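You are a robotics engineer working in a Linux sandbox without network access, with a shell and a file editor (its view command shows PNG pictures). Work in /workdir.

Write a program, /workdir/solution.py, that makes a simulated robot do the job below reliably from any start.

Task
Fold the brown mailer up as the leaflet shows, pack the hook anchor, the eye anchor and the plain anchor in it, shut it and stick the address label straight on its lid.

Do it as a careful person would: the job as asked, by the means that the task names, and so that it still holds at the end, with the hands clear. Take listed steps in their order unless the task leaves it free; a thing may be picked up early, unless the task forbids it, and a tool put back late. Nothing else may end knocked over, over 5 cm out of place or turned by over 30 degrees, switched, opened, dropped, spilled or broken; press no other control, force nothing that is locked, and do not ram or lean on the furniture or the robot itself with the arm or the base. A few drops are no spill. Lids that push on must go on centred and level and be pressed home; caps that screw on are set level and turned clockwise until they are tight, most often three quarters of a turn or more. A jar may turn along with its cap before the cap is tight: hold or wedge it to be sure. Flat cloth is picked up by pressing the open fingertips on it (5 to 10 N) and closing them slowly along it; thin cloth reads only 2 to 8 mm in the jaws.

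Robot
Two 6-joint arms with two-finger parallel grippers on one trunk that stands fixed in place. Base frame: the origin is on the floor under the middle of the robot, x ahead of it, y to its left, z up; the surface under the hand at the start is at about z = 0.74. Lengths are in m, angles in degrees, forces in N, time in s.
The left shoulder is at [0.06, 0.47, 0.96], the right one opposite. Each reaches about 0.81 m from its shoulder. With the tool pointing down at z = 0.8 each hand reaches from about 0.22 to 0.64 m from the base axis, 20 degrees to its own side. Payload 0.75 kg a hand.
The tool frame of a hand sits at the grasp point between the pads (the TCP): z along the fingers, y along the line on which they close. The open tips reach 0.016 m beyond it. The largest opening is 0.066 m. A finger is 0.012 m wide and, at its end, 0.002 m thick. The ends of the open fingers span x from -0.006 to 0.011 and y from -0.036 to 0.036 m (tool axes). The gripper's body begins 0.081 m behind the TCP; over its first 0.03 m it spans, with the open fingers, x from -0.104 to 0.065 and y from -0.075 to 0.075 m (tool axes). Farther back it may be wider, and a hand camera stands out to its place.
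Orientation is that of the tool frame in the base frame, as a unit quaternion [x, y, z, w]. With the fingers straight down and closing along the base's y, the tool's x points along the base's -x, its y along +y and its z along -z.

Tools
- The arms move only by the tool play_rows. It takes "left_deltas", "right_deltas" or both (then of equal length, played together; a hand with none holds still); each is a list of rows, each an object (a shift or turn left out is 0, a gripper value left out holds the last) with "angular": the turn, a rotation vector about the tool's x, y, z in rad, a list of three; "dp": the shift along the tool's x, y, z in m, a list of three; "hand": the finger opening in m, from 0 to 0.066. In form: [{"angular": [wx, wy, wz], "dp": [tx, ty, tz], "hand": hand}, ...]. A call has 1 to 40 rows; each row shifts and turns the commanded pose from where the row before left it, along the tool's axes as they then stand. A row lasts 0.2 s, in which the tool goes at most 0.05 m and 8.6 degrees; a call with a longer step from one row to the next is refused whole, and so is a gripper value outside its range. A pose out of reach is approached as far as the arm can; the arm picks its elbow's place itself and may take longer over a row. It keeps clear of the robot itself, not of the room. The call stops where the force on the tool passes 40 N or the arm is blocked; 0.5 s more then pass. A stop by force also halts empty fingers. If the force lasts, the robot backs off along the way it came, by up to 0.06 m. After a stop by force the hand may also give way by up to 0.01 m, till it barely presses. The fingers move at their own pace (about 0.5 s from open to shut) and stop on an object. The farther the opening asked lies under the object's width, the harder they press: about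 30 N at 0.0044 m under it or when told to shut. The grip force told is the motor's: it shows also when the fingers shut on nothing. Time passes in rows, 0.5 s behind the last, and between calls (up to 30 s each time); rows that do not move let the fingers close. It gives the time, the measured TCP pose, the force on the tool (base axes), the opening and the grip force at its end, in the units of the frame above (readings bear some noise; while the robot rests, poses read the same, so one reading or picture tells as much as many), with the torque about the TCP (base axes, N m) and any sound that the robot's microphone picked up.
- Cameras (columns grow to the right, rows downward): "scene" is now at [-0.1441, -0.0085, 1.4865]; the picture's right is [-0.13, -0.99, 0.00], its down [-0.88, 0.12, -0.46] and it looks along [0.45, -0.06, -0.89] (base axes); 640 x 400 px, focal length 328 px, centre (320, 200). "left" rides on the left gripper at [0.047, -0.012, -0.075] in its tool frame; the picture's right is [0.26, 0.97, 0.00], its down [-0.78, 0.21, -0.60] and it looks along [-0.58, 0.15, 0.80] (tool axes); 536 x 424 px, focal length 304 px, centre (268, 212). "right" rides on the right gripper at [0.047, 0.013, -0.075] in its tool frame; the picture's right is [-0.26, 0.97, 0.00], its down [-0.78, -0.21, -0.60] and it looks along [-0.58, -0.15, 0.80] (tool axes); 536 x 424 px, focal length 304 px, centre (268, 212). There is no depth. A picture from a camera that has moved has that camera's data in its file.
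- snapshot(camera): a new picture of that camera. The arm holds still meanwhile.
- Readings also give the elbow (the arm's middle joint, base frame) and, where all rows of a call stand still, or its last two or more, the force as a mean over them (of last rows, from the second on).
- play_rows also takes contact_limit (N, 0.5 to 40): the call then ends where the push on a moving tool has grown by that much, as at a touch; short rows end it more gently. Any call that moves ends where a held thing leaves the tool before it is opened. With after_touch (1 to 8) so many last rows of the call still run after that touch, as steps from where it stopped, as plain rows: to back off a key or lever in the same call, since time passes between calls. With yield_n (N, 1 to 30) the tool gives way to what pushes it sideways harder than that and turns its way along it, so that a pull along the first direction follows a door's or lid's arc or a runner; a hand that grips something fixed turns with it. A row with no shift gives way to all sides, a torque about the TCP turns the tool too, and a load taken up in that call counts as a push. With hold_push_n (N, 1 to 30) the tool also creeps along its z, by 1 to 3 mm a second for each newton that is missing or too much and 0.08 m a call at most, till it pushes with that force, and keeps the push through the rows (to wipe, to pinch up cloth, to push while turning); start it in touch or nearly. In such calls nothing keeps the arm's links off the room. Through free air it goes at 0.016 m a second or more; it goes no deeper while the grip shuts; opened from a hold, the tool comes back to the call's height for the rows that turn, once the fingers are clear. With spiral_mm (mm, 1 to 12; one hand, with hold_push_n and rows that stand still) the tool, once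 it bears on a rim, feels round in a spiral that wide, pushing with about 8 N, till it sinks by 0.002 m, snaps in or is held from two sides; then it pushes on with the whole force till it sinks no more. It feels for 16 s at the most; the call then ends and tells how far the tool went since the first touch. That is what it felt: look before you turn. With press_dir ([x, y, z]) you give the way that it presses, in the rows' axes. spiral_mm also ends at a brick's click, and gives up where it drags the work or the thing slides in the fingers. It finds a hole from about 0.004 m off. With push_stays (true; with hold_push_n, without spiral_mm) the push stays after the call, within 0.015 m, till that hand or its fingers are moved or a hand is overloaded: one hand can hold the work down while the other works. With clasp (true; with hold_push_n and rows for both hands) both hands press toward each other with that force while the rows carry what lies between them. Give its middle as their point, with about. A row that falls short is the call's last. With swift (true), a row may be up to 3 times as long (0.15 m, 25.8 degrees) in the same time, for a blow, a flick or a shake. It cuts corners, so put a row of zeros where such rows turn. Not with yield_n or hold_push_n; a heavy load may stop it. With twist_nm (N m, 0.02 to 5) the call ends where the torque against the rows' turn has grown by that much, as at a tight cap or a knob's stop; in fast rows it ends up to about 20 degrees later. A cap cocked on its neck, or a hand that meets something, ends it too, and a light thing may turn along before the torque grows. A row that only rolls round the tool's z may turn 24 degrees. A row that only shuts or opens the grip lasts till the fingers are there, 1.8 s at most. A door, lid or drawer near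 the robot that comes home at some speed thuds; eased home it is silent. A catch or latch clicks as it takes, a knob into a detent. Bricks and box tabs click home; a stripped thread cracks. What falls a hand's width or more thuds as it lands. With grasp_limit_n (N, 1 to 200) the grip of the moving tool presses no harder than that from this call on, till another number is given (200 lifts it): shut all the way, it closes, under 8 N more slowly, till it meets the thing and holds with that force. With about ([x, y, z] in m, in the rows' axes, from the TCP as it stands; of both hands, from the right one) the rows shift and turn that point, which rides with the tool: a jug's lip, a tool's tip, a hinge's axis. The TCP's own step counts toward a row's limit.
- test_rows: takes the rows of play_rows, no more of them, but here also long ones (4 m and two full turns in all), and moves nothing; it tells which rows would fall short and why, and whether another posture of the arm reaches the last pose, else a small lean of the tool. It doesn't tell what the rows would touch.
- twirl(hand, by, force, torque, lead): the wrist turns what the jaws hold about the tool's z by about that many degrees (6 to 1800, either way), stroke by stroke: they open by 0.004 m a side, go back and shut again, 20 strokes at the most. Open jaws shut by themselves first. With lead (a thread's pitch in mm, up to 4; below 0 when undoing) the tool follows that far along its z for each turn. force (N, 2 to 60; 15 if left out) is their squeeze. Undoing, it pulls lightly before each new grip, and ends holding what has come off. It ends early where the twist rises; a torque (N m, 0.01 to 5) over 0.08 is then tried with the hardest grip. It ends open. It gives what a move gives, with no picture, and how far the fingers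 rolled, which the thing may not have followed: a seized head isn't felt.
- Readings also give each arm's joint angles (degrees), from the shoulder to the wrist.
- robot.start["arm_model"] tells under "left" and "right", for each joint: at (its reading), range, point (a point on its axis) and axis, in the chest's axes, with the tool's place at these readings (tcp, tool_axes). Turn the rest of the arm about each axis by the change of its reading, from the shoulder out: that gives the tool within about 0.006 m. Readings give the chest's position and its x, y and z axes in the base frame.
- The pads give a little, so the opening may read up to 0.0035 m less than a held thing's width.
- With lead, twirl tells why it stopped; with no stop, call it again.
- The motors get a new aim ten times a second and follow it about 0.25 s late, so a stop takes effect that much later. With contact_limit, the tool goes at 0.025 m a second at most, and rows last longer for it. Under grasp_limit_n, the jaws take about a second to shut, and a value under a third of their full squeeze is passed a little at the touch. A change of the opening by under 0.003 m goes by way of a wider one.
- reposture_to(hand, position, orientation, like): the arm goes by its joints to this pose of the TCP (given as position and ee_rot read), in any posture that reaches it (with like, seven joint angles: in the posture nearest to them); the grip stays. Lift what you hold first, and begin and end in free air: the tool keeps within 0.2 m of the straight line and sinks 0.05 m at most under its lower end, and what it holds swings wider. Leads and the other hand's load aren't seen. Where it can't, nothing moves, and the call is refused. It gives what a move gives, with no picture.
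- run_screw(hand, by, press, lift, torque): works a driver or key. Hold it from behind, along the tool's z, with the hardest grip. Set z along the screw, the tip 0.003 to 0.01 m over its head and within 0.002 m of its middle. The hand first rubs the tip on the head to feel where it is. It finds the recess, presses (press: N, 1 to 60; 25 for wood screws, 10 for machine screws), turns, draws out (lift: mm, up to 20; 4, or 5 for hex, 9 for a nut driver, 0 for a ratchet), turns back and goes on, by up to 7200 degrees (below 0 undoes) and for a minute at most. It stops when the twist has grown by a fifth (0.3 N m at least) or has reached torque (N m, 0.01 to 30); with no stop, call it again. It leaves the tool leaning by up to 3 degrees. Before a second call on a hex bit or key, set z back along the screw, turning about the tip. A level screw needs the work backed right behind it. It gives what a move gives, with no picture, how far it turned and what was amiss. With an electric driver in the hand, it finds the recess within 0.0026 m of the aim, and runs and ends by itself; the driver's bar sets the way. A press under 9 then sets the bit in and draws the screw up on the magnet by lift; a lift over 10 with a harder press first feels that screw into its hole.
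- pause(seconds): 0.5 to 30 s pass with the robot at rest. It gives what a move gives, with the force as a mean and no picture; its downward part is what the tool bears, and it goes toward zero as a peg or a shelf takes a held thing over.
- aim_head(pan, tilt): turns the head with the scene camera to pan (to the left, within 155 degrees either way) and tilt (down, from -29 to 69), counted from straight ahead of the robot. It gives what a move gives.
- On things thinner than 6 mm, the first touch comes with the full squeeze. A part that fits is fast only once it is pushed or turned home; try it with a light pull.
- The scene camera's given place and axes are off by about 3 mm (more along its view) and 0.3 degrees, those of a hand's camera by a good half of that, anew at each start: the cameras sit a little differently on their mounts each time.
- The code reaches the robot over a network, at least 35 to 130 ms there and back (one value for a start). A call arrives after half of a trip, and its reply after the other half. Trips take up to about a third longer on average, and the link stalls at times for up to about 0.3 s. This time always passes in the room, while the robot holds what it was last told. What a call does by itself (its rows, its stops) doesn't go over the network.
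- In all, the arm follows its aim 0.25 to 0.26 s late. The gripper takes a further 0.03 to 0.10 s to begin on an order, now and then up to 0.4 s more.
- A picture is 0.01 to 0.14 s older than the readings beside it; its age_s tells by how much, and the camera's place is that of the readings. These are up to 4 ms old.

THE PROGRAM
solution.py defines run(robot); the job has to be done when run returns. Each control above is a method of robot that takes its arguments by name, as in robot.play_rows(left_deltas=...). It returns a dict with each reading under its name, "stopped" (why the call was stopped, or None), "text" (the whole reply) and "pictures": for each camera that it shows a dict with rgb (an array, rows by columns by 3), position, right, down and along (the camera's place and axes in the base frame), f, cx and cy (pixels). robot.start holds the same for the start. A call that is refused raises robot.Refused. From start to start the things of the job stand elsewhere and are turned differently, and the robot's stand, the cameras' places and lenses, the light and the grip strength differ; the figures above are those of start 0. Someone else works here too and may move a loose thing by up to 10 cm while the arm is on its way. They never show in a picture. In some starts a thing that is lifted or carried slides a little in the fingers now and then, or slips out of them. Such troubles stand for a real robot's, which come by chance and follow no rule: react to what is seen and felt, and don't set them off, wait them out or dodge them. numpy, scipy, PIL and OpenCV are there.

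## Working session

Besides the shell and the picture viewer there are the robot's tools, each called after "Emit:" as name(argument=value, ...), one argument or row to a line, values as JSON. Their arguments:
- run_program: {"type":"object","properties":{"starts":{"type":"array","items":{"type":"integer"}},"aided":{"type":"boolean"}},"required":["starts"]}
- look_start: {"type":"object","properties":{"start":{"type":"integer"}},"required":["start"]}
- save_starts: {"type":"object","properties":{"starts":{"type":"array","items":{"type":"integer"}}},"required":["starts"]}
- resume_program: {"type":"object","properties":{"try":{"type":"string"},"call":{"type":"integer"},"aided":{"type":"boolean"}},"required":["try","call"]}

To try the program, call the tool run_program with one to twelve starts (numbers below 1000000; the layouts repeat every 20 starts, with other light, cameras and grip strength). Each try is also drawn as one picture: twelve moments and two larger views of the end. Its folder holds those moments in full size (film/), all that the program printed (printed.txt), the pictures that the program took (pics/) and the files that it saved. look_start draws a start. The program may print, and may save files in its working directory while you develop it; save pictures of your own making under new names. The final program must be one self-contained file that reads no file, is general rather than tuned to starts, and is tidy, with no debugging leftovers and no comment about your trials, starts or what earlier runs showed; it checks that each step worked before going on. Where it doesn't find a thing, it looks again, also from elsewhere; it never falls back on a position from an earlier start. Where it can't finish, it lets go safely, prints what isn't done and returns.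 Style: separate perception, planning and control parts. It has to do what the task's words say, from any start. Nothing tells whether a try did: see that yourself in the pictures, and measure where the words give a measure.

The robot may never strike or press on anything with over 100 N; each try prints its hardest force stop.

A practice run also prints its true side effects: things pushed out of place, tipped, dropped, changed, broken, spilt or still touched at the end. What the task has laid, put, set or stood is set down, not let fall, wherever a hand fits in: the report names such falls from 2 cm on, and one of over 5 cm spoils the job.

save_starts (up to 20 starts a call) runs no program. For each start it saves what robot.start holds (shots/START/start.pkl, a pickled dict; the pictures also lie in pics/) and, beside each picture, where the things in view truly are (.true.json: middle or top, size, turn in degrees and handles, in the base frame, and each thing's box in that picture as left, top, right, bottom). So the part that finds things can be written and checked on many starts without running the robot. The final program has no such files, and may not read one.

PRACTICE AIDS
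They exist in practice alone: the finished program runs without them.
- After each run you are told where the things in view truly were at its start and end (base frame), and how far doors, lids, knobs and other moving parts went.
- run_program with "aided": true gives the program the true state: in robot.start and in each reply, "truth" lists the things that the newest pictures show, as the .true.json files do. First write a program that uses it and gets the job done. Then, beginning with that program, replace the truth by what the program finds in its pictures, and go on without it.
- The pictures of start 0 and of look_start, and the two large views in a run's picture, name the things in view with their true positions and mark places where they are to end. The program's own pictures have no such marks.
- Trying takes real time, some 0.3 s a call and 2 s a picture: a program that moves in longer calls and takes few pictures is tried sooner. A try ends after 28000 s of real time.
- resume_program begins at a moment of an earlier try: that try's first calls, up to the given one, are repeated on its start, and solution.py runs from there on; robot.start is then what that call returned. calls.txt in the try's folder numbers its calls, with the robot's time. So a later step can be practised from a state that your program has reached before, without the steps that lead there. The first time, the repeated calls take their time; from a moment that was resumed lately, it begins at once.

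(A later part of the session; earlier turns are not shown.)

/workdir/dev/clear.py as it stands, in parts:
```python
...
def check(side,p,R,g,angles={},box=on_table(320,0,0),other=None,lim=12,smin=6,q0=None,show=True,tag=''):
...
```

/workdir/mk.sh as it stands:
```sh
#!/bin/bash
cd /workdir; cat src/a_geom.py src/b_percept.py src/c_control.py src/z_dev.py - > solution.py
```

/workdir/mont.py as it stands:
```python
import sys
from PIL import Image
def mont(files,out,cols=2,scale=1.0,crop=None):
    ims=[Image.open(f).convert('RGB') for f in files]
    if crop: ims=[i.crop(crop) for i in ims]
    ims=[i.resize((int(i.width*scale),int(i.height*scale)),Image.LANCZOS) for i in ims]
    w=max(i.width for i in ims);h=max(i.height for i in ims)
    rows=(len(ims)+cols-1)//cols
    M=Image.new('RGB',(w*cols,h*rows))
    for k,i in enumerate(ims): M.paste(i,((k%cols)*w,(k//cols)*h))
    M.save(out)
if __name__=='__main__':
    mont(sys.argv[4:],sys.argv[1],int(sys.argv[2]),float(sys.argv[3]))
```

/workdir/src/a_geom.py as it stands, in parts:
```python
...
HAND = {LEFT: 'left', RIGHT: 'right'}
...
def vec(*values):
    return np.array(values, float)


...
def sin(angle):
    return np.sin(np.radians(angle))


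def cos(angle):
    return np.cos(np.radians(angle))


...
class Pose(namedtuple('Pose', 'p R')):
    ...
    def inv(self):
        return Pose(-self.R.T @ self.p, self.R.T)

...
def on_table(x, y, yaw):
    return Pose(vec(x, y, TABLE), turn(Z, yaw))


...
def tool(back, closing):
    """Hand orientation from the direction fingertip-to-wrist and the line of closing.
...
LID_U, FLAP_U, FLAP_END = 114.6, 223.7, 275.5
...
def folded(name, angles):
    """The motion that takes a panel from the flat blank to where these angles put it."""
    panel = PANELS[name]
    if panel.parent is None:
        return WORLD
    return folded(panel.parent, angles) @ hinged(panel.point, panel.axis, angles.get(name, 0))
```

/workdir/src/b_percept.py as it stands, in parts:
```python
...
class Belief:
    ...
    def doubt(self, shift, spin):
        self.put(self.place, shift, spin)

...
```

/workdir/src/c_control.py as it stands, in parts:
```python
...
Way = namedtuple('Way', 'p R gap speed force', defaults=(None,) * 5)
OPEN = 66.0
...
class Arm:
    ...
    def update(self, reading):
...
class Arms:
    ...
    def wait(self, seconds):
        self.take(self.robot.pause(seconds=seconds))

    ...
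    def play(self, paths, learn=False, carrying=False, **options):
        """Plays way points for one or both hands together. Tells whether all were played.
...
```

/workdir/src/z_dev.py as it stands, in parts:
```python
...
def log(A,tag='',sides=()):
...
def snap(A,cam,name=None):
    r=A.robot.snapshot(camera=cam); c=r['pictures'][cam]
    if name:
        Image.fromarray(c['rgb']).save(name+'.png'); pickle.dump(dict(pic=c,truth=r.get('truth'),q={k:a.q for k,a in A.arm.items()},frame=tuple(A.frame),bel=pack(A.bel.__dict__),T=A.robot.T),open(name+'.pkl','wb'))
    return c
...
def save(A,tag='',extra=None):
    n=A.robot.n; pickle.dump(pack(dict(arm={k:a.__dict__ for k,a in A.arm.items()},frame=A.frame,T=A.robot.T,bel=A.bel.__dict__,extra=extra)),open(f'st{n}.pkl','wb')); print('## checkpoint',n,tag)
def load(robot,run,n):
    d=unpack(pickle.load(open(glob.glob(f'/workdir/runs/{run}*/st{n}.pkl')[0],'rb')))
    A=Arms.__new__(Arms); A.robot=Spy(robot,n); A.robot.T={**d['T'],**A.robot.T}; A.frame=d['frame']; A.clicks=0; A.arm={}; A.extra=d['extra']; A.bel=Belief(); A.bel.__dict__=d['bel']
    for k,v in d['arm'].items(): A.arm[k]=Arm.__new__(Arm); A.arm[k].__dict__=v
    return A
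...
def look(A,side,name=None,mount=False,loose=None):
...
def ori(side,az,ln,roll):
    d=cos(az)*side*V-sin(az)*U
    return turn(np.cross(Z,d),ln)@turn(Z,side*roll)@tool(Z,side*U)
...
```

Emit:
resume_program(
  try="043_start18",
  call=174,
  aided=true,
)

```text
start 18: the program ran to its end; ended at 501 s after 49 calls; force stops 0; side effects: none; picture: runs/045_start18/film.png
truly, at the start (base frame, m): brown mailer middle [0.323, -0.007, 0.741], turned -89.0 degrees; hook anchor middle [0.396, -0.319, 0.755], turned -90.0 degrees; brown mailer inside top [0.327, -0.006, 0.743], turned -89.0 degrees; eye anchor middle [0.461, -0.319, 0.755], turned -90.0 degrees; plain anchor middle [0.527, -0.3, 0.756], turned -90.0 degrees; address label middle [0.493, 0.302, 0.815], turned -59.0 degrees; brown mailer left outer wall middle [0.321, 0.121, 0.741], turned to -0.0 degrees (shut 90.0, open 0.0); brown mailer left wall top middle [0.321, 0.153, 0.741], turned to 0.0 degrees (shut 90.0, open 0.0); brown mailer left back ear middle [0.406, 0.114, 0.741], turned to 0.0 degrees (shut 90.0, open 0.0); brown mailer left inner wall middle [0.321, 0.185, 0.741], turned to 0.0 degrees (shut 90.0, open 0.0); brown mailer left front ear middle [0.237, 0.112, 0.741], turned to -0.0 degrees (shut 90.0, open 0.0); brown mailer back wall middle [0.408, -0.006, 0.741], turned to -0.0 degrees (shut 90.0, open 0.0); brown mailer front wall middle [0.237, -0.007, 0.741], turned to 0.0 degrees (shut 90.0, open 0.0); brown mailer left lid wing middle [0.492, 0.104, 0.741], turned to 0.0 degrees (shut 90.0, open 0.0); brown mailer lid middle [0.492, -0.005, 0.741], turned to -0.0 degrees (shut 90.0, open 0.0); brown mailer right inner wall middle [0.325,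 -0.198, 0.741], turned to 0.0 degrees (shut 90.0, open 0.0)
truly, at the end (base frame, m): brown mailer middle [0.382, -0.016, 0.741], turned -88.0 degrees; hook anchor middle [0.418, -0.047, 0.753], turned -78.0 degrees; brown mailer inside top [0.386, -0.015, 0.743], turned -88.0 degrees; eye anchor middle [0.368, -0.047, 0.753], turned -90.0 degrees; plain anchor middle [0.388, 0.023, 0.752], turned -90.0 degrees; address label middle [0.493, 0.302, 0.815], turned -59.0 degrees; brown mailer right wall top middle [0.386, -0.111, 0.8], turned to 86.7 degrees (shut 90.0, open 0.0); brown mailer right front ear middle [0.353, -0.112, 0.771], turned to 89.5 degrees (shut 90.0, open 0.0); brown mailer right outer wall middle [0.386, -0.114, 0.771], turned to 89.5 degrees (shut 90.0, open 0.0); brown mailer right lid wing middle [0.455, -0.121, 0.855], turned to 1.2 degrees (shut 90.0, open 0.0); brown mailer right inner wall middle [0.386, -0.107, 0.771], turned to 92.5 degrees (shut 90.0, open 0.0); brown mailer front wall middle [0.324, -0.018, 0.77], turned to 86.6 degrees (shut 90.0, open 0.0); brown mailer lid middle [0.451, -0.013, 0.854], turned to 0.1 degrees (shut 90.0, open 0.0); brown mailer left lid wing middle [0.449, 0.095, 0.854], turned to -5.1 degrees (shut 90.0, open 0.0); orange sample tray middle [0.461, -0.316, 0.748], turned -90.0 degrees; brown mailer back wall middle [0.442, -0.013, 0.771], turned to 83.8 degrees (shut 90.0, open 0.0)
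truly, parts that move: brown mailer left outer wall turns from 90 (shut) to 0 (open) degrees: -0 at the start, -0.2 to 90.4 on the way, 89.5 at the end; brown mailer left wall top turns from 90 (shut) to 0 (open) degrees: 0 at the start, -0.1 to 85.9 on the way, 85.8 at the end; brown mailer left back ear turns from 90 (shut) to 0 (open) degrees: 0 at the start, 0 to 90 on the way, 89.4 at the end; brown mailer left inner wall turns from 90 (shut) to 0 (open) degrees: 0 at the start, 0 to 107.8 on the way, 93.4 at the end; brown mailer left front ear turns from 90 (shut) to 0 (open) degrees: -0 at the start, -13.1 to 147.4 on the way, 89.5 at the end; brown mailer back wall turns from 90 (shut) to 0 (open) degrees: -0 at the start, -0 to 84.8 on the way, 83.8 at the end; brown mailer front wall turns from 90 (shut) to 0 (open) degrees: 0 at the start, 0 to 86.7 on the way, 86.6 at the end; brown mailer left lid wing turns from 90 (shut) to 0 (open) degrees: 0 at the start, -5.1 to 0 on the way, -5.1 at the end
carry r(13,-1,34) e(-1,1,0) F(-7,-12,2) w13.1 | F=87 B=84 lfe=90 rfe~90 lbe~90 rbe~90 Lo=90 Ro=90 Lt=86 Rt=87 Li=93 Ri=92 lw~-5 box(-2,3,0 y1 t0)
201  r(23,-2,16) e(0,0,-0) F(-7,-10,2) w13.1 | F=87 B=84 lfe~90 rfe=90 lbe=89 rbe~90 Lo=90 Ro~90 Lt=86 Rt=87 Li=93 Ri=92 lw~-5 box(-2,1,0 y2 t0)
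202 down r(27,-1,10) e(0,1,3) F(-7,-10,3) w13.1 | F=87 B=84 lfe~90 rfe=90 lbe=89 rbe~90 Lo=90 Ro~90 Lt=86 Rt=87 Li=93 Ri=92 lw~-5 box(-2,2,0 y2 t0)
203 up r(-23,-170,102) e(2,0,2) F(4,9,-3) w24.0 | F=87 B=84 lfe~90 rfe=90 lbe~89 rbe~90 Lo~90 Ro~90 Lt~86 Rt=87 Li~93 Ri=92 lw=-5 box(-2,1,0 y2 t0)
hook [ 33.  -30.   12.4] -79.0 39
206 over r(75,-278,17) e(-2,1,-2) F(-2,-1,3) w36.2 | F~87 B~84 lfe~90 rfe=90 lbe=89 rbe~90 Lo=90 Ro~90 Lt=86 Rt=87 Li=93 Ri=92 lw=-5 box(-2,1,0 y2 t0)
207 grip r(79,-277,13) e(2,2,2) F(-6,-2,5) w12.8 | F~87 B~84 lfe~90 rfe=90 lbe=89 rbe~90 Lo=90 Ro~90 Lt=86 Rt=87 Li=93 Ri=92 lw=-5 box(-2,1,0 y2 t0)
208 carry r(-21,0,38) e(-4,2,1) F(-1,-1,2) w12.8 | F=87 B=84 lfe~90 rfe=90 lbe=89 rbe~90 Lo=90 Ro~90 Lt=86 Rt=87 Li=93 Ri=92 lw=-5 box(-2,1,0 y2 t0)
210  r(-14,-6,15) e(3,-4,-2) F(-5,-6,2) w12.8 | F=87 B=84 lfe~90 rfe=90 lbe~89 rbe~90 Lo=90 Ro~90 Lt=86 Rt=87 Li=93 Ri=92 lw=-5 box(-3,-1,0 y2 t0)
211 down r(-17,-2,10) e(-0,-0,3) F(-6,-10,6) w12.8 | F=87 B=84 lfe~90 rfe=90 lbe~89 rbe~90 Lo=90 Ro~90 Lt=86 Rt=87 Li=93 Ri=92 lw=-5 box(-3,-1,0 y2 t0)
212 up r(-23,-167,103) e(2,3,3) F(6,8,-3) w23.7 | F=87 B=84 lfe~90 rfe=90 lbe~89 rbe~90 Lo~90 Ro~90 Lt=86 Rt=87 Li~93 Ri=92 lw=-5 box(-3,-1,0 y2 t0)
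eye [-18.  -32.   13.4] -91.0 9
215 over r(144,-277,20) e(-1,2,1) F(1,0,4) w36.1 | F~87 B~84 lfe~90 rfe~90 lbe~89 rbe~90 Lo=90 Ro~90 Lt=86 Rt=87 Li=93 Ri=92 lw=-5 box(-3,-1,0 y2 t0)
216 grip r(143,-279,9) e(-2,-0,-2) F(-8,-3,2) w12.9 | F~87 B~84 lfe~90 rfe~90 lbe~89 rbe~90 Lo=90 Ro~90 Lt=86 Rt=87 Li=93 Ri=92 lw=-5 box(-3,-1,0 y2 t0)
217 carry r(-1,45,38) e(0,1,2) F(-9,-14,2) w12.9 | F=87 B=84 lfe~90 rfe=90 lbe~89 rbe~90 Lo=90 Ro~90 Lt=86 Rt=87 Li=93 Ri=92 lw=-5 box(-3,-1,0 y2 t0)
219  r(3,45,18) e(0,1,1) F(-8,-14,2) w12.9 | F=87 B=84 lfe~90 rfe=90 lbe~89 rbe~90 Lo=90 Ro~90 Lt=86 Rt=87 Li=93 Ri=92 lw=-5 box(-3,-1,0 y2 t0)
220 down r(6,46,9) e(1,2,2) F(-9,-13,4) w12.9 | F=87 B=84 lfe~90 rfe=90 lbe~89 rbe~90 Lo=90 Ro~90 Lt=86 Rt=87 Li=93 Ri=92 lw=-5 box(-3,-1,0 y2 t0)
221 up r(-24,-172,101) e(1,-2,1) F(6,6,-3) w23.9 | F=87 B=84 lfe~90 rfe=90 lbe~89 rbe~90 Lo~90 Ro~90 Lt~86 Rt=87 Li~93 Ri=92 lw=-5 box(-3,-1,0 y2 t0)
plain [ 3.  38.  11.4] -90.0 7
## checkpoint 223 packed
```

```bash
cd /workdir; head -22 runs/045_start18/printed.txt | cut -c1-200; python3 mont.py v/b.png 2 1 runs/045_start18/hook_in.png runs/045_start18/eye_in.png runs/045_start18/plain_in.png runs/045_start18/packed.png
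```

```text
178 look l 0.70 66 tipshift [-3.4  1.   0.3] box-true [ 1.2 -3.1  0.6] -0.2
180 in l(-12,94,26) e(-4,-1,-4) F(-1,0,-3) w14.6 | F=87 B=84 lfe=90 rfe~90 lbe=90 rbe~90 Lo=90 Ro=90 Lt=70 Rt=79 Li=108 Ri=100 lw~-5 box(-2,3,0 y0 t0)
     tab [89.7, 69.6, 107.8] [89.4  3.3]
  !! 181  ['heard: click, click']
181 -7 l(-12,95,25) e(-4,-0,-5) F(-10,16,7) w9.3 | F=87 B=84 lfe=90 rfe~90 lbe=90 rbe~90 Lo=90 Ro=90 Lt=80 Rt=79 Li=100 Ri=100 lw~-5 box(-2,3,0 y0 t0)
     tab [90.4, 79.9, 100.5] [92.1  2. ]
185 carry l(13,180,24) e(-2,4,-6) F(8,-10,1) w8.3 | F=87 B=84 lfe=90 rfe~90 lbe=90 rbe~90 Lo=90 Ro~90 Lt=80 Rt=79 Li=101 Ri~100 lw=-5 box(29,90,1 y5 t0)
186 up l(-7,97,80) e(1,2,-5) F(0,1,-5) w26.3 | F=87 B~84 lfe=90 rfe~90 lbe=90 rbe~90 Lo=90 Ro~90 Lt=79 Rt=79 Li=100 Ri~100 lw=-5 box(-2,8,0 y0 t0)
188 look l 0.48 81 tipshift [0. 0. 0.] box-true [ 2.  -8.   0.6] 0.0
189 look r 0.46 64 tipshift [0. 0. 0.] box-true [ 2.  -8.   0.6] 0.0
191 seat l(-7,93,59) e(1,2,-2) F(-4,3,18) w1.9 r(-9,-91,61) e(-1,-0,0) F(2,5,24) w4.3 | F~87 B~84 lfe=90 rfe=90 lbe~90 rbe~90 Lo=90 Ro=90 Lt=85 Rt=86 Li=95 Ri=94 lw=-5 box(-2,8,0 y0 t0)
192 off | F~87 B~84 lfe=90 rfe=90 lbe~90 rbe~90 Lo=90 Ro=90 Lt=86 Rt=87 Li=93 Ri=92 lw=-5 box(-2,8,0 y0 t0)
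## checkpoint 192 seated
197 over r(12,-282,17) e(1,-3,-2) F(1,0,3) w36.2 | F~87 B~84 lfe~90 rfe=90 lbe~90 rbe~90 Lo=90 Ro=90 Lt=86 Rt=87 Li~93 Ri=92 lw=-5 box(-2,8,0 y0 t0)
198 grip r(10,-275,11) e(-1,4,0) F(-6,-4,3) w13.2 | F~87 B~84 lfe~90 rfe=90 lbe~90 rbe~90 Lo=90 Ro=90 Lt=86 Rt=87 Li~93 Ri=92 lw=-5 box(-2,8,0 y0 t0)
199 carry r(13,-1,34) e(-1,1,0) F(-7,-12,2) w13.1 | F=87 B=84 lfe=90 rfe~90 lbe~90 rbe~90 Lo=90 Ro=90 Lt=86 Rt=87 Li=93 Ri=92 lw~-5 box(-2,3,0 y1 t0)
201  r(23,-2,16) e(0,0,-0) F(-7,-10,2) w13.1 | F=87 B=84 lfe~90 rfe=90 lbe=89 rbe~90 Lo=90 Ro~90 Lt=86 Rt=87 Li=93 Ri=92 lw~-5 box(-2,1,0 y2 t0)
202 down r(27,-1,10) e(0,1,3) F(-7,-10,3) w13.1 | F=87 B=84 lfe~90 rfe=90 lbe=89 rbe~90 Lo=90 Ro~90 Lt=86 Rt=87 Li=93 Ri=92 lw~-5 box(-2,2,0 y2 t0)
203 up r(-23,-170,102) e(2,0,2) F(4,9,-3) w24.0 | F=87 B=84 lfe~90 rfe=90 lbe~89 rbe~90 Lo~90 Ro~90 Lt~86 Rt=87 Li~93 Ri=92 lw=-5 box(-2,1,0 y2 t0)
hook [ 33.  -30.   12.4] -79.0 39
206 over r(75,-278,17) e(-2,1,-2) F(-2,-1,3) w36.2 | F~87 B~84 lfe~90 rfe=90 lbe=89 rbe~90 Lo=90 Ro~90 Lt=86 Rt=87 Li=93 Ri=92 lw=-5 box(-2,1,0 y2 t0)
207 grip r(79,-277,13) e(2,2,2) F(-6,-2,5) w12.8 | F~87 B~84 lfe~90 rfe=90 lbe=89 rbe~90 Lo=90 Ro~90 Lt=86 Rt=87 Li=93 Ri=92 lw=-5 box(-2,1,0 y2 t0)
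```

View /workdir/v/b.png

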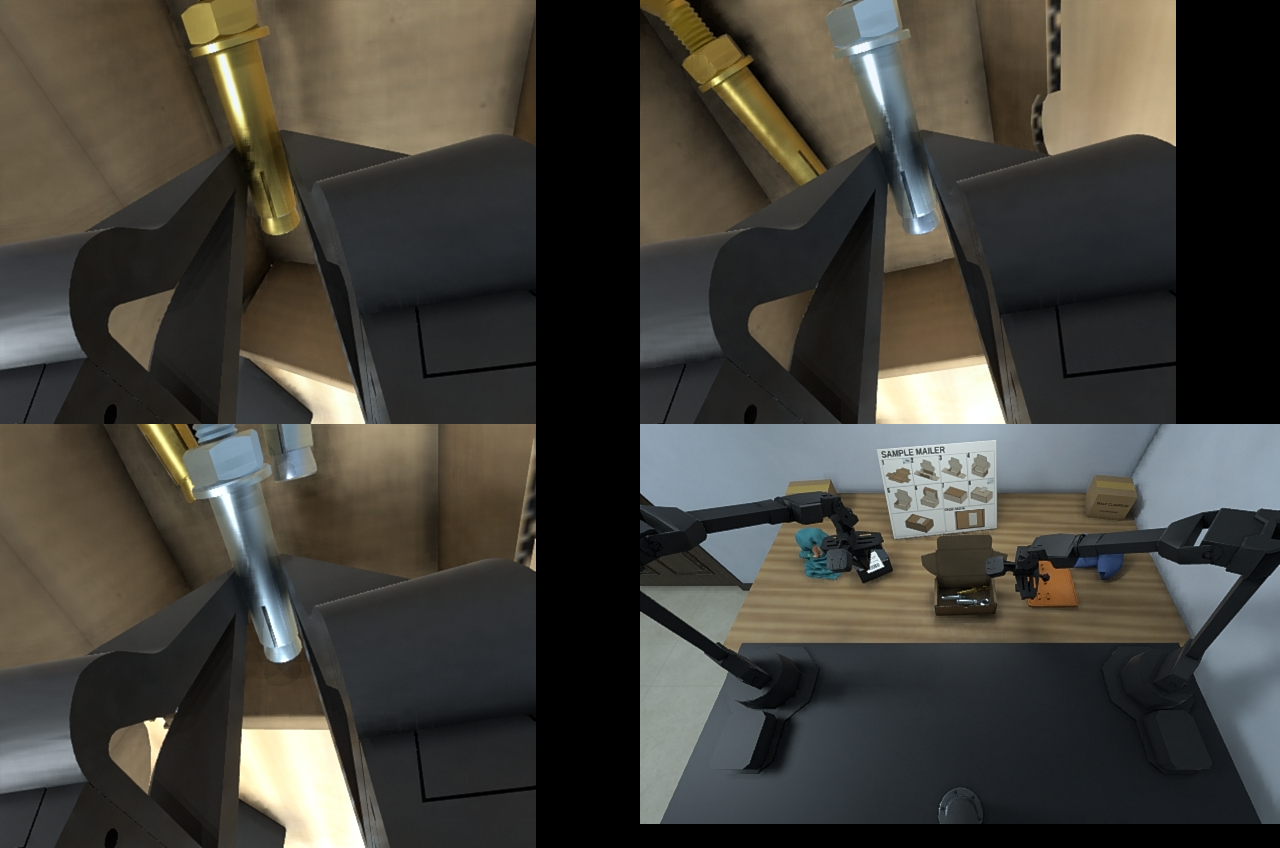

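```bash
cd /workdir; cat >> src/z_dev.py <<'E'
def lid_angles(th,ph=0,ps=0):
    b=np.interp(th,(-6,5),(84,88)); return {'back':b,'lid':th+90-b,('wing',1):ph,('wing',-1):ph,'flap':ps}
def wing_pt(s,th,ph,o,d,a): return folded(('wing',s),lid_angles(th,ph))(vec(LID_U+a,s*(87+d),1.5-o))
E
./mk.sh <<'E'
def run(robot):
    A=load(robot,'045',223)
    R={s:ori(s,0,48,0) for s in HAND}
    A.play({s:[Way(vec(20,s*200,150),ori(s,0,10,0),OPEN),Way(vec(30,s*190,130),ori(s,0,35,0))] for s in HAND},learn=True)
    A.bel.doubt(3,1)
    for s in HAND: look(A,s)
    P=lambda s,*a:wing_pt(s,*a)
    A.play({s:[Way(P(s,-6,-12,24,34,68)+50*s*V,R[s],0),Way(P(s,-6,-12,24,34,68),speed=10)] for s in HAND},learn=True); log(A,'start',HAND)
    for a in ((-3,0,18,34,68),(0,15,14,34,68),(5,35,11,33,68),(12,55,8,32,68),(15,80,5,30,68),(15,102,4,30,70),(35,102,4,28,72),(58,102,4,28,72)):
        A.play({s:[Way(P(s,*a),speed=5)] for s in HAND}); snap(A,'scene',f'w{a[0]}_{a[1]}'); log(A,str(a[:2]),HAND)
    A.wait(3)
    A.play({s:[Way(P(s,58,102,4,28,72)+40*s*V+20*Z,speed=8)] for s in HAND}); snap(A,'scene','free'); log(A,'free'); save(A,'wings')
E
python3 dev/dry.py | grep -v 'tab \['
```

```text
time 24
```

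Emit:
resume_program(
  try="045_start18",
  call=223,
  aided=true,
)

```text
start 18: the program ran to its end; ended at 536 s after 23 calls; force stops 0; side effects: none; picture: runs/046_start18/film.png
truly, at the start (base frame, m): brown mailer middle [0.323, -0.007, 0.741], turned -89.0 degrees; hook anchor middle [0.396, -0.319, 0.755], turned -90.0 degrees; brown mailer inside top [0.327, -0.006, 0.743], turned -89.0 degrees; eye anchor middle [0.461, -0.319, 0.755], turned -90.0 degrees; plain anchor middle [0.527, -0.3, 0.756], turned -90.0 degrees; address label middle [0.493, 0.302, 0.815], turned -59.0 degrees; brown mailer left outer wall middle [0.321, 0.121, 0.741], turned to -0.0 degrees (shut 90.0, open 0.0); brown mailer left wall top middle [0.321, 0.153, 0.741], turned to 0.0 degrees (shut 90.0, open 0.0); brown mailer left back ear middle [0.406, 0.114, 0.741], turned to 0.0 degrees (shut 90.0, open 0.0); brown mailer left inner wall middle [0.321, 0.185, 0.741], turned to 0.0 degrees (shut 90.0, open 0.0); brown mailer left front ear middle [0.237, 0.112, 0.741], turned to -0.0 degrees (shut 90.0, open 0.0); brown mailer back wall middle [0.408, -0.006, 0.741], turned to -0.0 degrees (shut 90.0, open 0.0); brown mailer front wall middle [0.237, -0.007, 0.741], turned to 0.0 degrees (shut 90.0, open 0.0); brown mailer left lid wing middle [0.492, 0.104, 0.741], turned to 0.0 degrees (shut 90.0, open 0.0); brown mailer lid middle [0.492, -0.005, 0.741], turned to -0.0 degrees (shut 90.0, open 0.0); brown mailer right inner wall middle [0.325, -0.198, 0.741], turned to 0.0 degrees (shut 90.0, open 0.0)
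truly, at the end (base frame, m): brown mailer middle [0.289, -0.008, 0.741], turned -88.0 degrees; hook anchor middle [0.329, -0.039, 0.753], turned -85.0 degrees; brown mailer inside top [0.293, -0.008, 0.743], turned -88.0 degrees; eye anchor middle [0.272, -0.038, 0.754], turned -88.0 degrees; plain anchor middle [0.302, 0.031, 0.752], turned -88.0 degrees; brown mailer left lid wing middle [0.338, 0.102, 0.855], turned to -3.9 degrees (shut 90.0, open 0.0); brown mailer right lid wing middle [0.346, -0.114, 0.855], turned to 1.4 degrees (shut 90.0, open 0.0); brown mailer left wall top middle [0.285, 0.087, 0.8], turned to 83.9 degrees (shut 90.0, open 0.0); brown mailer left back ear middle [0.316, 0.088, 0.769], turned to 89.5 degrees (shut 90.0, open 0.0); brown mailer right wall top middle [0.293, -0.103, 0.8], turned to 84.5 degrees (shut 90.0, open 0.0); brown mailer right back ear middle [0.324, -0.102, 0.769], turned to 89.5 degrees (shut 90.0, open 0.0); brown mailer left outer wall middle [0.285, 0.091, 0.771], turned to 89.5 degrees (shut 90.0, open 0.0); brown mailer left inner wall middle [0.285, 0.083, 0.772], turned to 95.3 degrees (shut 90.0, open 0.0); brown mailer right outer wall middle [0.293, -0.106, 0.771], turned to 89.5 degrees (shut 90.0, open 0.0); brown mailer right inner wall middle [0.293, -0.099, 0.772], turned to 94.8 degrees (shut 90.0, open 0.0); brown mailer lid middle [0.342, -0.006, 0.854], turned to 1.5 degrees (shut 90.0, open 0.0)
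truly, parts that move: brown mailer left outer wall turns from 90 (shut) to 0 (open) degrees: -0 at the start, -0 to 90.4 on the way, 89.5 at the end; brown mailer left wall top turns from 90 (shut) to 0 (open) degrees: 0 at the start, 0 to 84.1 on the way, 83.9 at the end; brown mailer left back ear turns from 90 (shut) to 0 (open) degrees: 0 at the start, 0 to 90 on the way, 89.5 at the end; brown mailer left inner wall turns from 90 (shut) to 0 (open) degrees: 0 at the start, 0 to 105.8 on the way, 95.3 at the end; brown mailer left front ear turns from 90 (shut) to 0 (open) degrees: -0 at the start, -0 to 90 on the way, 89.5 at the end; brown mailer back wall turns from 90 (shut) to 0 (open) degrees: -0 at the start, -0 to 83.8 on the way, 83.8 at the end; brown mailer front wall turns from 90 (shut) to 0 (open) degrees: 0 at the start, 0 to 86.6 on the way, 86.6 at the end; brown mailer left lid wing turns from 90 (shut) to 0 (open) degrees: 0 at the start, -5.1 to 0.9 on the way, -3.9 at the end
225 look l 0.52 94 tipshift [6.1 1.4 0.3] box-true [ 2.6 -2.1  0.5] -0.7
226 look r 0.58 71 tipshift [-0.1  3.   0.8] box-true [ 2.2 -3.7  0.5] -0.7
227 start l(99,114,124) e(-1,-1,-0) F(-10,6,2) w0.1 r(98,-114,125) e(-2,1,1) F(-9,-4,2) w0.0 | F~87 B~84 lfe~90 rfe~90 lbe=89 rbe=89 Lo=90 Ro=90 Lt=84 Rt=85 Li~95 Ri~95 lw=-5 box(-2,4,1 y1 t0)
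229 (-3, 0) l(84,122,124) e(1,1,-2) F(11,-6,-5) w0.1 r(82,-121,123) e(-1,0,-3) F(10,4,-4) w0.0 | F~87 B~84 lfe~90 rfe~90 lbe=89 rbe=89 Lo=90 Ro=90 Lt=84 Rt=85 Li~95 Ri=95 lw=-3 box(-2,4,1 y1 t0)
231 (0, 15) l(67,125,127) e(2,1,-1) F(11,-4,-4) w0.1 r(66,-125,126) e(1,-2,-1) F(11,4,-3) w0.0 | F~87 B~84 Lid=6 lfe~90 rfe~90 lbe=89 rbe=89 Lo=90 Ro=90 Lt=84 Rt=85 Li~95 Ri=95 rw=4 box(-5,4,1 y1 t0)
233 (5, 35) l(45,122,125) e(2,1,-1) F(11,-6,-4) w0.1 r(45,-123,127) e(2,-2,0) F(10,2,-3) w0.0 | F~87 B~88 Lid~6 lfe~90 rfe~90 lbe=90 rbe=90 Lo=90 Ro=90 Lt=84 Rt=84 Li=95 Ri=95 rw=6 box(-17,5,1 y2 t0)
235 (12, 55) l(26,114,121) e(3,2,-1) F(10,-5,-4) w0.1 r(25,-114,122) e(2,-2,0) F(10,3,-3) w0.0 | F~87 B~88 Lid=6 lfe~90 rfe~90 lbe=90 rbe=90 Lo=90 Ro=90 Lt=84 Rt=84 Li~95 Ri=95 lw=-2 rw=4 box(-42,7,1 y2 t0)
237 (15, 80) l(14,100,116) e(1,3,-1) F(-3,5,2) w0.1 r(15,-99,119) e(1,-2,1) F(3,0,5) w0.0 | F~87 B~89 Lid=6 lfe~90 rfe~90 lbe=90 rbe=90 Lo~90 Ro=90 Lt=84 Rt=84 Li=95 Ri=95 lw=-2 rw=4 box(-56,7,1 y3 t0)
239 (15, 102) l(14,85,120) e(3,1,0) F(-7,6,2) w0.1 r(15,-85,123) e(4,-1,3) F(-7,-6,2) w0.0 | F~87 B~89 Lid=5 lfe~90 rfe~90 lbe=90 rbe=90 Lo~90 Ro=90 Lt=84 Rt=84 Li~95 Ri=95 lw=-3 rw=5 box(-61,9,1 y3 t0)
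241 (35, 102) l(-1,86,103) e(5,1,1) F(3,1,5) w0.1 r(-4,-85,104) e(2,-0,2) F(3,-0,5) w0.0 | F~87 B~90 Lid=9 lfe~90 rfe~90 lbe=90 rbe=90 Lo~90 Ro=90 Lt=84 Rt=84 Li=95 Ri=95 rw=5 box(-72,12,1 y2 t0)
243 (58, 102) l(-13,86,76) e(5,1,2) F(4,0,6) w0.1 r(-14,-84,76) e(3,1,2) F(3,-0,5) w0.0 | F~87 B~91 Lid=6 lfe~90 rfe~90 lbe=90 rbe=90 Lo~90 Ro=90 Lt=84 Rt=84 Li=95 Ri=95 rw=6 box(-86,13,1 y2 t0)
246 free | F~87 B~91 Lid~6 lfe~90 rfe~90 lbe=90 rbe=90 Lo=90 Ro=90 Lt=84 Rt=84 Li=95 Ri=95 lw=-4 box(-94,13,1 y1 t0)
## checkpoint 246 wings
```

```bash
cd /workdir; cat > dev/lid.py <<'E'
exec(open('/workdir/dev/clear.py').read())
S={'front':87,'back':84}
for s in (1,-1):
    S.update({('ear',1,s):90,('ear',-1,s):90,('outer',s):90,('top',s):85,('inner',s):95})
box=on_table(385,-15,0)
def ang(th,ph=0,ps=0):
    b=np.interp(th,(-6,5),(84,90)); return {**S,'back':b,'lid':th+90-b,('wing',1):ph,('wing',-1):ph,'flap':ps}
print('flap')
for dg,v in ((45,-45),(60,-58)):
  q=vec(30,25,107,69,44,-111)
  for th,ps in ((-6,0),(-6,30),(-6,60),(-6,90),(-6,110),(-6,125)):
    A=ang(th,0,ps); F=folded('flap',A); R=F.R@tool(cos(dg)*U-sin(dg)*V,Z); p=F(vec(FLAP_U+24,v,1.5))
    o,q1=check(-1,p,R,3,A,box,q0=q,tag=f'{dg} {ps}',smin=0); q=q1 if q1 is not None else q
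print('wing')
for ln in (35,45):
  q=vec(30,25,107,69,44,-111)
  for th,ph,pv in ((-6,0,0),(-3,30,0),(0,60,0),(0,90,0),(0,97,0),(25,97,0),(40,97,10),(52,97,20)):
    A=ang(th,ph,55); P={}
    for s in (1,-1):
        F=folded(('wing',s),A); P[s]=(F(vec(LID_U+68,s*(87+26),1.5)),F.R@tool(cos(ln-pv)*U+sin(ln-pv)*s*V,-s*Z),3)
    o,q1=check(-1,*P[-1],A,box,other=P[1],q0=q,tag=f'{ln} {th} {ph}',smin=0); q=q1 if q1 is not None else q
E
python3 dev/lid.py
```

```text
flap
45 0 [ 76. -45. 192.] q [ 32  32  77  49  58 -78] flap:finger=-0
45 30 [ 64. -45. 190.] q [  39   20  100   59   26 -108] flap:finger=0
45 60 [ 55. -45. 182.] q [ 46  18 117 -14 -21 -52] flap:finger=0
45 90 [ 50. -45. 170.] q [ 50  30 122   5 -58 -88] flap:finger=0
45 110 [ 51. -45. 162.] q [  49   41  119    3  -80 -101] flap:finger=-0 ear--:rail=7 outer-:rail=3 top-:rail=3 inner-:rail=4
45 125 [ 53. -45. 156.] q [  47   50  113   -2  -93 -111] front:housing=-7 lid:finger=10 flap:finger=-0 ear--:housing=-5 ear+-:rail=-3 outer-:rail=-10 top-:rail=-10 inner-:rail=-6
60 0 [ 76. -58. 192.] q [  27   30   89   72   57 -101] flap:finger=-0
60 30 [ 64. -58. 190.] q [  32   22  106   92   39 -145] flap:finger=0
60 60 [ 55. -58. 182.] q [  36   22  118  135   40 -209] flap:finger=0
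60 90 [ 50. -58. 170.] q [  39   30  123  156   62 -254] flap:finger=0
60 110 [ 51. -58. 162.] q [  38   39  120  157   78 -274] flap:finger=-0
60 125 [ 53. -58. 156.] q [  37   46  116  155   87 -288] front:housing=-1 lid:finger=7 flap:finger=-0 ear--:housing=-3 wing-:finger=4 outer-:housing=-5 top-:housing=-5 inner-:housing=-1
wing
35 -6 0 [  70. -113.  127.] q [ 28  31  88  41  56 -82] wing-:finger=-0
35 -3 30 [  51. -110.  128.] q [ 36  20 105  32  28 -48] wing-:finger=0
35 0 60 [  37. -100.  128.] q [ 49  18 109 -29  22  43] flap:finger=11 wing-:finger=0
35 0 90 [ 33. -87. 128.] q [ 57  26  96 -42  46  84] flap:finger=-3 wing-:finger=0
35 0 97 [ 33. -84. 128.] q [ 58  28  92 -41  52  89] flap:finger=-7 wing-:finger=-0 other=-10
35 25 97 [  4. -84. 110.] q [ 69  32 105 -79  58 133] flap:finger=-7 wing-:finger=-0 other=-10
35 40 97 [ -7. -84.  95.] q [ 72  35 108 -85  61 144] flap:finger=-13 wing-:finger=-0 other=-9
35 52 97 [-13. -84.  81.] q [ 73  38 109 -89  63 150] flap:finger=-13 wing-:finger=-0 other=-5
45 -6 0 [  70. -113.  127.] q [ 25  31  93  56  54 -96] wing-:finger=-0
45 -3 30 [  51. -110.  128.] q [ 35  19 113  66  21 -82] wing-:finger=0
45 0 60 [  37. -100.  128.] q [ 50  17 116 103 -15 -89] wing-:finger=0
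45 0 90 [ 33. -87. 128.] q [ 61  26 102 120 -45 -78] flap:finger=9 wing-:finger=0
45 0 97 [ 33. -84. 128.] q [ 62  29  96 123 -52 -76] flap:finger=5 wing-:finger=-0 other=-13
45 25 97 [  4. -84. 110.] q [ 72  37 106  93 -66 -37] flap:finger=5 wing-:finger=-0 other=-13
45 40 97 [ -7. -84.  95.] q [ 74  41 107  88 -71 -29] flap:finger=-7 wing-:finger=-0 other=-10
45 52 97 [-13. -84.  81.] q [ 75  44 107  86 -73 -24] front:finger=9 flap:finger=-13 ear--:finger=11 wing-:finger=-0 outer-:finger=8 top-:finger=8 inner-:finger=9 plate=2 other=-9
```

```bash
cd /workdir; cat > dev/lid.py <<'E'
exec(open('/workdir/dev/clear.py').read())
S={'front':87,'back':84}
for s in (1,-1):
    S.update({('ear',1,s):90,('ear',-1,s):90,('outer',s):90,('top',s):85,('inner',s):95})
box=on_table(385,-15,0)
def ang(th,ph=0,ps=0):
    b=np.interp(th,(-6,5),(84,90)); return {**S,'back':b,'lid':th+90-b,('wing',1):ph,('wing',-1):ph,'flap':ps}
print('flap')
for dg,v,th in ((40,-30,-6),(40,-30,-15)):
  q=vec(30,25,107,69,44,-111)
  for ps in (0,20,40,60,90,110,120):
    A=ang(th,50,ps); F=folded('flap',A); R=F.R@tool(cos(dg)*U-sin(dg)*V,Z); p=F(vec(FLAP_U+24,v,1.5))
    o,q1=check(-1,p,R,3,A,box,q0=q,tag=f'{dg} {ps}',smin=0); q=q1 if q1 is not None else q
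print('wing')
for ln in (25,30):
  q=vec(30,25,107,69,44,-111)
  for th,ph in ((-6,0),(-6,20),(-6,40),(-6,60),(-6,90),(-6,110),(-6,120)):
    A=ang(th,ph,0); P={}
    for s in (1,-1):
        F=folded(('wing',s),A if s<0 else ang(th,40)); P[s]=(F(vec(LID_U+72,s*(87+28),1.5)),F.R@tool(cos(ln)*U+sin(ln)*s*V,-s*Z),3)
    o,q1=check(-1,*P[-1],A,box,other=P[1],q0=q,tag=f'{ln} {th} {ph}',smin=0); q=q1 if q1 is not None else q
print('wedge')
for ln in (55,65):
  q=vec(30,25,107,69,44,-111)
  for ph,d in ((47,38),(70,36),(90,34),(120,34),(150,34),(172,34)):
    A=ang(-6,ph,100); F=folded('lid',A); s=-1
    a=folded(('wing',s),A)(vec(LID_U+60,s*(87+d),-1)); loc=F.inv(a); g=loc[2]+2; p=F(vec(loc[0],loc[1],loc[2]-g/2))
    o,q1=check(-1,p,F.R@tool(cos(ln)*U+sin(ln)*s*V,-s*Z),g,A,box,q0=q,tag=f'{ln} {ph} g{g:.0f}',smin=0); q=q1 if q1 is not None else q
E
python3 dev/lid.py
```

```text
flap
40 0 [ 76. -30. 192.] q [ 35  34  70  41  61 -69] flap:finger=-0
40 20 [ 68. -30. 191.] q [ 39  24  88  39  38 -81] flap:finger=-0
40 40 [ 61. -30. 188.] q [  45   19  102   47   12 -100] flap:finger=-0
40 60 [ 55. -30. 182.] q [ 50  20 113  12 -16 -75] flap:finger=0
40 90 [ 50. -30. 170.] q [ 54  31 119  17 -56 -95] flap:finger=0 wing-:cam=12
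40 110 [ 51. -30. 162.] q [  54   43  115   13  -79 -104] flap:finger=-0 ear--:rail=5 wing-:cam=3 outer-:rail=3 top-:rail=1 inner-:rail=1
40 120 [ 52. -30. 158.] q [  52   49  112    9  -89 -109] front:body=6 lid:finger=11 flap:finger=-0 ear--:rail=-2 ear+-:rail=7 wing-:cam=-3 outer-:rail=-9 top-:rail=-11 inner-:rail=-11
40 0 [ 97. -30. 188.] q [ 32  44  55  43  74 -62] flap:finger=-0
40 20 [ 89. -30. 189.] q [ 36  31  76  39  50 -75] flap:finger=-0
40 40 [ 81. -30. 186.] q [ 41  23  93  40  25 -89] flap:finger=-0
40 60 [ 74. -30. 182.] q [ 46  21 106 -41  -5 -18] flap:finger=0
40 90 [ 68. -30. 171.] q [ 51  28 116  15 -43 -89] flap:finger=-0 wing-:cam=12
40 110 [ 67. -30. 163.] q [ 52  39 115  13 -68 -99] flap:finger=-0 wing-:cam=3
40 120 [ 68. -30. 158.] q [  51   45  113   10  -79 -104] lid:finger=11 flap:finger=-0 ear--:rail=7 wing-:cam=-3 outer-:rail=-1 top-:rail=-3 inner-:rail=-3
wing
25 -6 0 [  70. -115.  131.] q [ 31  32  81  28  62 -70] wing-:finger=-0
25 -6 20 [  61. -113.  132.] q [ 35  26  89  23  50 -47] wing-:finger=-0
25 -6 40 [  52. -108.  133.] q [ 39  23  94  12  43 -17] wing-:finger=-0
25 -6 60 [  46. -101.  133.] q [44 23 93 -3 44 17] wing-:finger=-0
25 -6 90 [ 42. -87. 134.] q [ 51  29  83 -18  57  59] wing-:finger=0
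25 -6 110 [ 44. -77. 134.] q [ 53  36  71 -20  70  79] flap:rail=10 wing-:finger=-0
25 -6 120 [ 46. -73. 133.] q [ 53  40  64 -21  77  88] lid:finger=9 flap:rail=3 wing-:finger=-0
30 -6 0 [  70. -115.  131.] q [ 30  31  84  34  59 -75] wing-:finger=-0
30 -6 20 [  61. -113.  132.] q [ 33  25  94  30  45 -53] wing-:finger=-0
30 -6 40 [  52. -108.  133.] q [ 39  21  99  15  36 -20] wing-:finger=-0
30 -6 60 [  46. -101.  133.] q [45 21 98 -6 36 20] wing-:finger=-0
30 -6 90 [ 42. -87. 134.] q [ 52  28  87 -24  53  65] wing-:finger=0
30 -6 110 [ 44. -77. 134.] q [ 55  35  74 -26  68  84] wing-:finger=-0
30 -6 120 [ 46. -73. 133.] q [ 55  40  65 -26  77  91] lid:finger=11 flap:rail=6 wing-:finger=-0
wedge
55 47 g30 [  58. -115.  120.] q [  23   31  101   72   55 -113] wing-:finger=-2
55 70 g36 [  54. -102.  120.] q [  24   31  100   73   54 -112] lid:finger=8 wing-:finger=-2
55 90 g37 [ 54. -90. 121.] q [  26   32   99   73   53 -111] lid:finger=2 wing-:finger=-1
55 120 g34 [ 55. -72. 120.] q [  28   33   96   73   52 -109] lid:finger=2 flap:finger=11 wing-:finger=-1
55 150 g23 [ 61. -59. 120.] q [  29   35   93   73   51 -107] lid:finger=2 flap:finger=0 wing-:finger=-1
55 172 g11 [ 67. -54. 119.] q [  29   36   91   72   52 -106] lid:finger=2 flap:finger=-4 wing-:finger=1
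65 47 g30 [  58. -115.  120.] q [  20   34  104   85   60 -126] wing-:finger=-1
65 70 g36 [  54. -102.  120.] q [  22   34  103   86   59 -125] lid:finger=9 wing-:finger=-1
65 90 g37 [ 54. -90. 121.] q [  24   35  102   87   58 -125] lid:finger=2 wing-:finger=-1
65 120 g34 [ 55. -72. 120.] q [  26   36  100   87   57 -123] lid:finger=2 wing-:finger=0
65 150 g23 [ 61. -59. 120.] q [  27   37   97   87   56 -121] lid:finger=2 flap:finger=9 wing-:finger=0
65 172 g11 [ 67. -54. 119.] q [  27   38   95   87   56 -120] lid:finger=2 flap:finger=5 wing-:finger=1
```

```bash
cd /workdir; cat > /tmp/t.py <<'E'
exec(open('/workdir/dev/lid.py').read().split("print('flap')")[0])
for dg,v in ((0,0),(20,0),(25,-10),(30,-15),(35,-20),(40,-30)):
  q=vec(30,25,107,39,44,-80); Q=[]
  for ps in range(0,111,10):
    A=ang(-10,55,ps); F=folded('flap',A); R=F.R@tool(cos(dg)*U-sin(dg)*V,Z); p=F(vec(FLAP_U+24,v,1.5))
    o,q=check(-1,p,R,3,A,box,q0=q,tag=f'{dg} {ps}',smin=0,show=ps==110); Q.append(q)
  print(np.round(Q).astype(int).T[3:5])
E
python3 /tmp/t.py
```

```text
0 110 [ 58.   0. 163.] q [  70   55   81 -112   84   49] front:rail=12 flap:finger=-0Traceback (most recent call last):
  File "/tmp/t.py", line 7, in <module>
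    print(np.round(Q).astype(int).T[3:5])
          ~~~~~~~~^^^
    return _wrapfunc(a, 'round', decimals=decimals, out=out)
    return _wrapit(obj, method, *args, **kwds)
    conv = _array_converter(obj)
ValueError: setting an array element with a sequence. The requested array has an inhomogeneous shape after 1 dimensions. The detected shape was (12,) + inhomogeneous part.
```

```bash
cd /workdir; cat > /tmp/t.py <<'E'
exec(open('/workdir/dev/lid.py').read().split("print('flap')")[0])
for dg,v in ((20,-30),(25,-30),(30,-30),(35,-30),(40,-40)):
  q=vec(30,25,107,39,44,-80); Q=[]
  for ps in range(0,111,10):
    A=ang(-8,55,ps); F=folded('flap',A); R=F.R@tool(cos(dg)*U-sin(dg)*V,Z); p=F(vec(FLAP_U+24,v,1.5))
    o,q1=check(-1,p,R,3,A,box,q0=q,tag=f'{dg} {ps}',smin=0,show=ps in(0,110)); q=q if q1 is None else q1; Q.append(q)
  print(np.round(Q).astype(int).T[3:5])
E
python3 /tmp/t.py
```

```text
20 0 [ 81. -30. 191.] q [ 39  47  40  20  86 -50] flap:finger=-0
20 110 [ 54. -30. 162.] q [  63   46  106 -138   81   67] front:rail=5 flap:finger=0 ear--:rail=8 outer-:rail=6 top-:rail=5 inner-:rail=5
[[  20   14    7   -3  -19  -45  -77 -102 -117 -126 -132 -138]
 [  86   71   57   45   34   27   27   34   45   57   69   81]]
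25 0 [ 81. -30. 191.] q [ 38  43  49  25  79 -53] flap:finger=-0
25 110 [ 54. -30. 162.] q [  61   45  109 -144   80   70] front:rail=6 flap:finger=0 ear--:rail=9 outer-:rail=6 top-:rail=5 inner-:rail=5
[[  25   19   13    4  -12  -44  -88 -114 -127 -135 -140 -144]
 [  79   65   52   39   27   19   21   30   43   55   68   80]]
30 0 [ 81. -30. 191.] q [ 37  40  56  30  73 -57] flap:finger=-0
30 110 [ 54. -30. 162.] q [  59   44  112 -152   79   72] front:rail=8 flap:finger=0 ear--:rail=9 wing-:cam=12 outer-:rail=7 top-:rail=5 inner-:rail=5
[[  30   25   20   13   -1  -41 -105 -129 -138 -144 -148 -152]
 [  73   60   47   34   21   12   15   27   41   54   67   79]]
35 0 [ 81. -30. 191.] q [ 35  38  62  35  68 -62] flap:finger=-0
35 110 [ 54. -30. 162.] q [  56   43  114   21  -78 -105] front:rail=12 flap:finger=0 ear--:rail=9 wing-:cam=7 outer-:rail=7 top-:rail=5 inner-:rail=5
[[ 35  32  29  25  18 -26  44  34  29  27  24  21]
 [ 68  56  43  30  17   4 -12 -26 -40 -54 -66 -78]]
40 0 [ 81. -40. 191.] q [ 33  35  69  42  64 -69] flap:finger=-0
40 110 [ 54. -40. 162.] q [  52   41  117  192   78 -282] flap:finger=0 ear--:rail=7 wing-:finger=5 outer-:rail=5 top-:rail=3 inner-:rail=3
[[ 42  40  40  41  48 105 184 193 195 195 194 192]
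 [ 64  52  40  28  15   5  14  27  41  54  67  78]]
```

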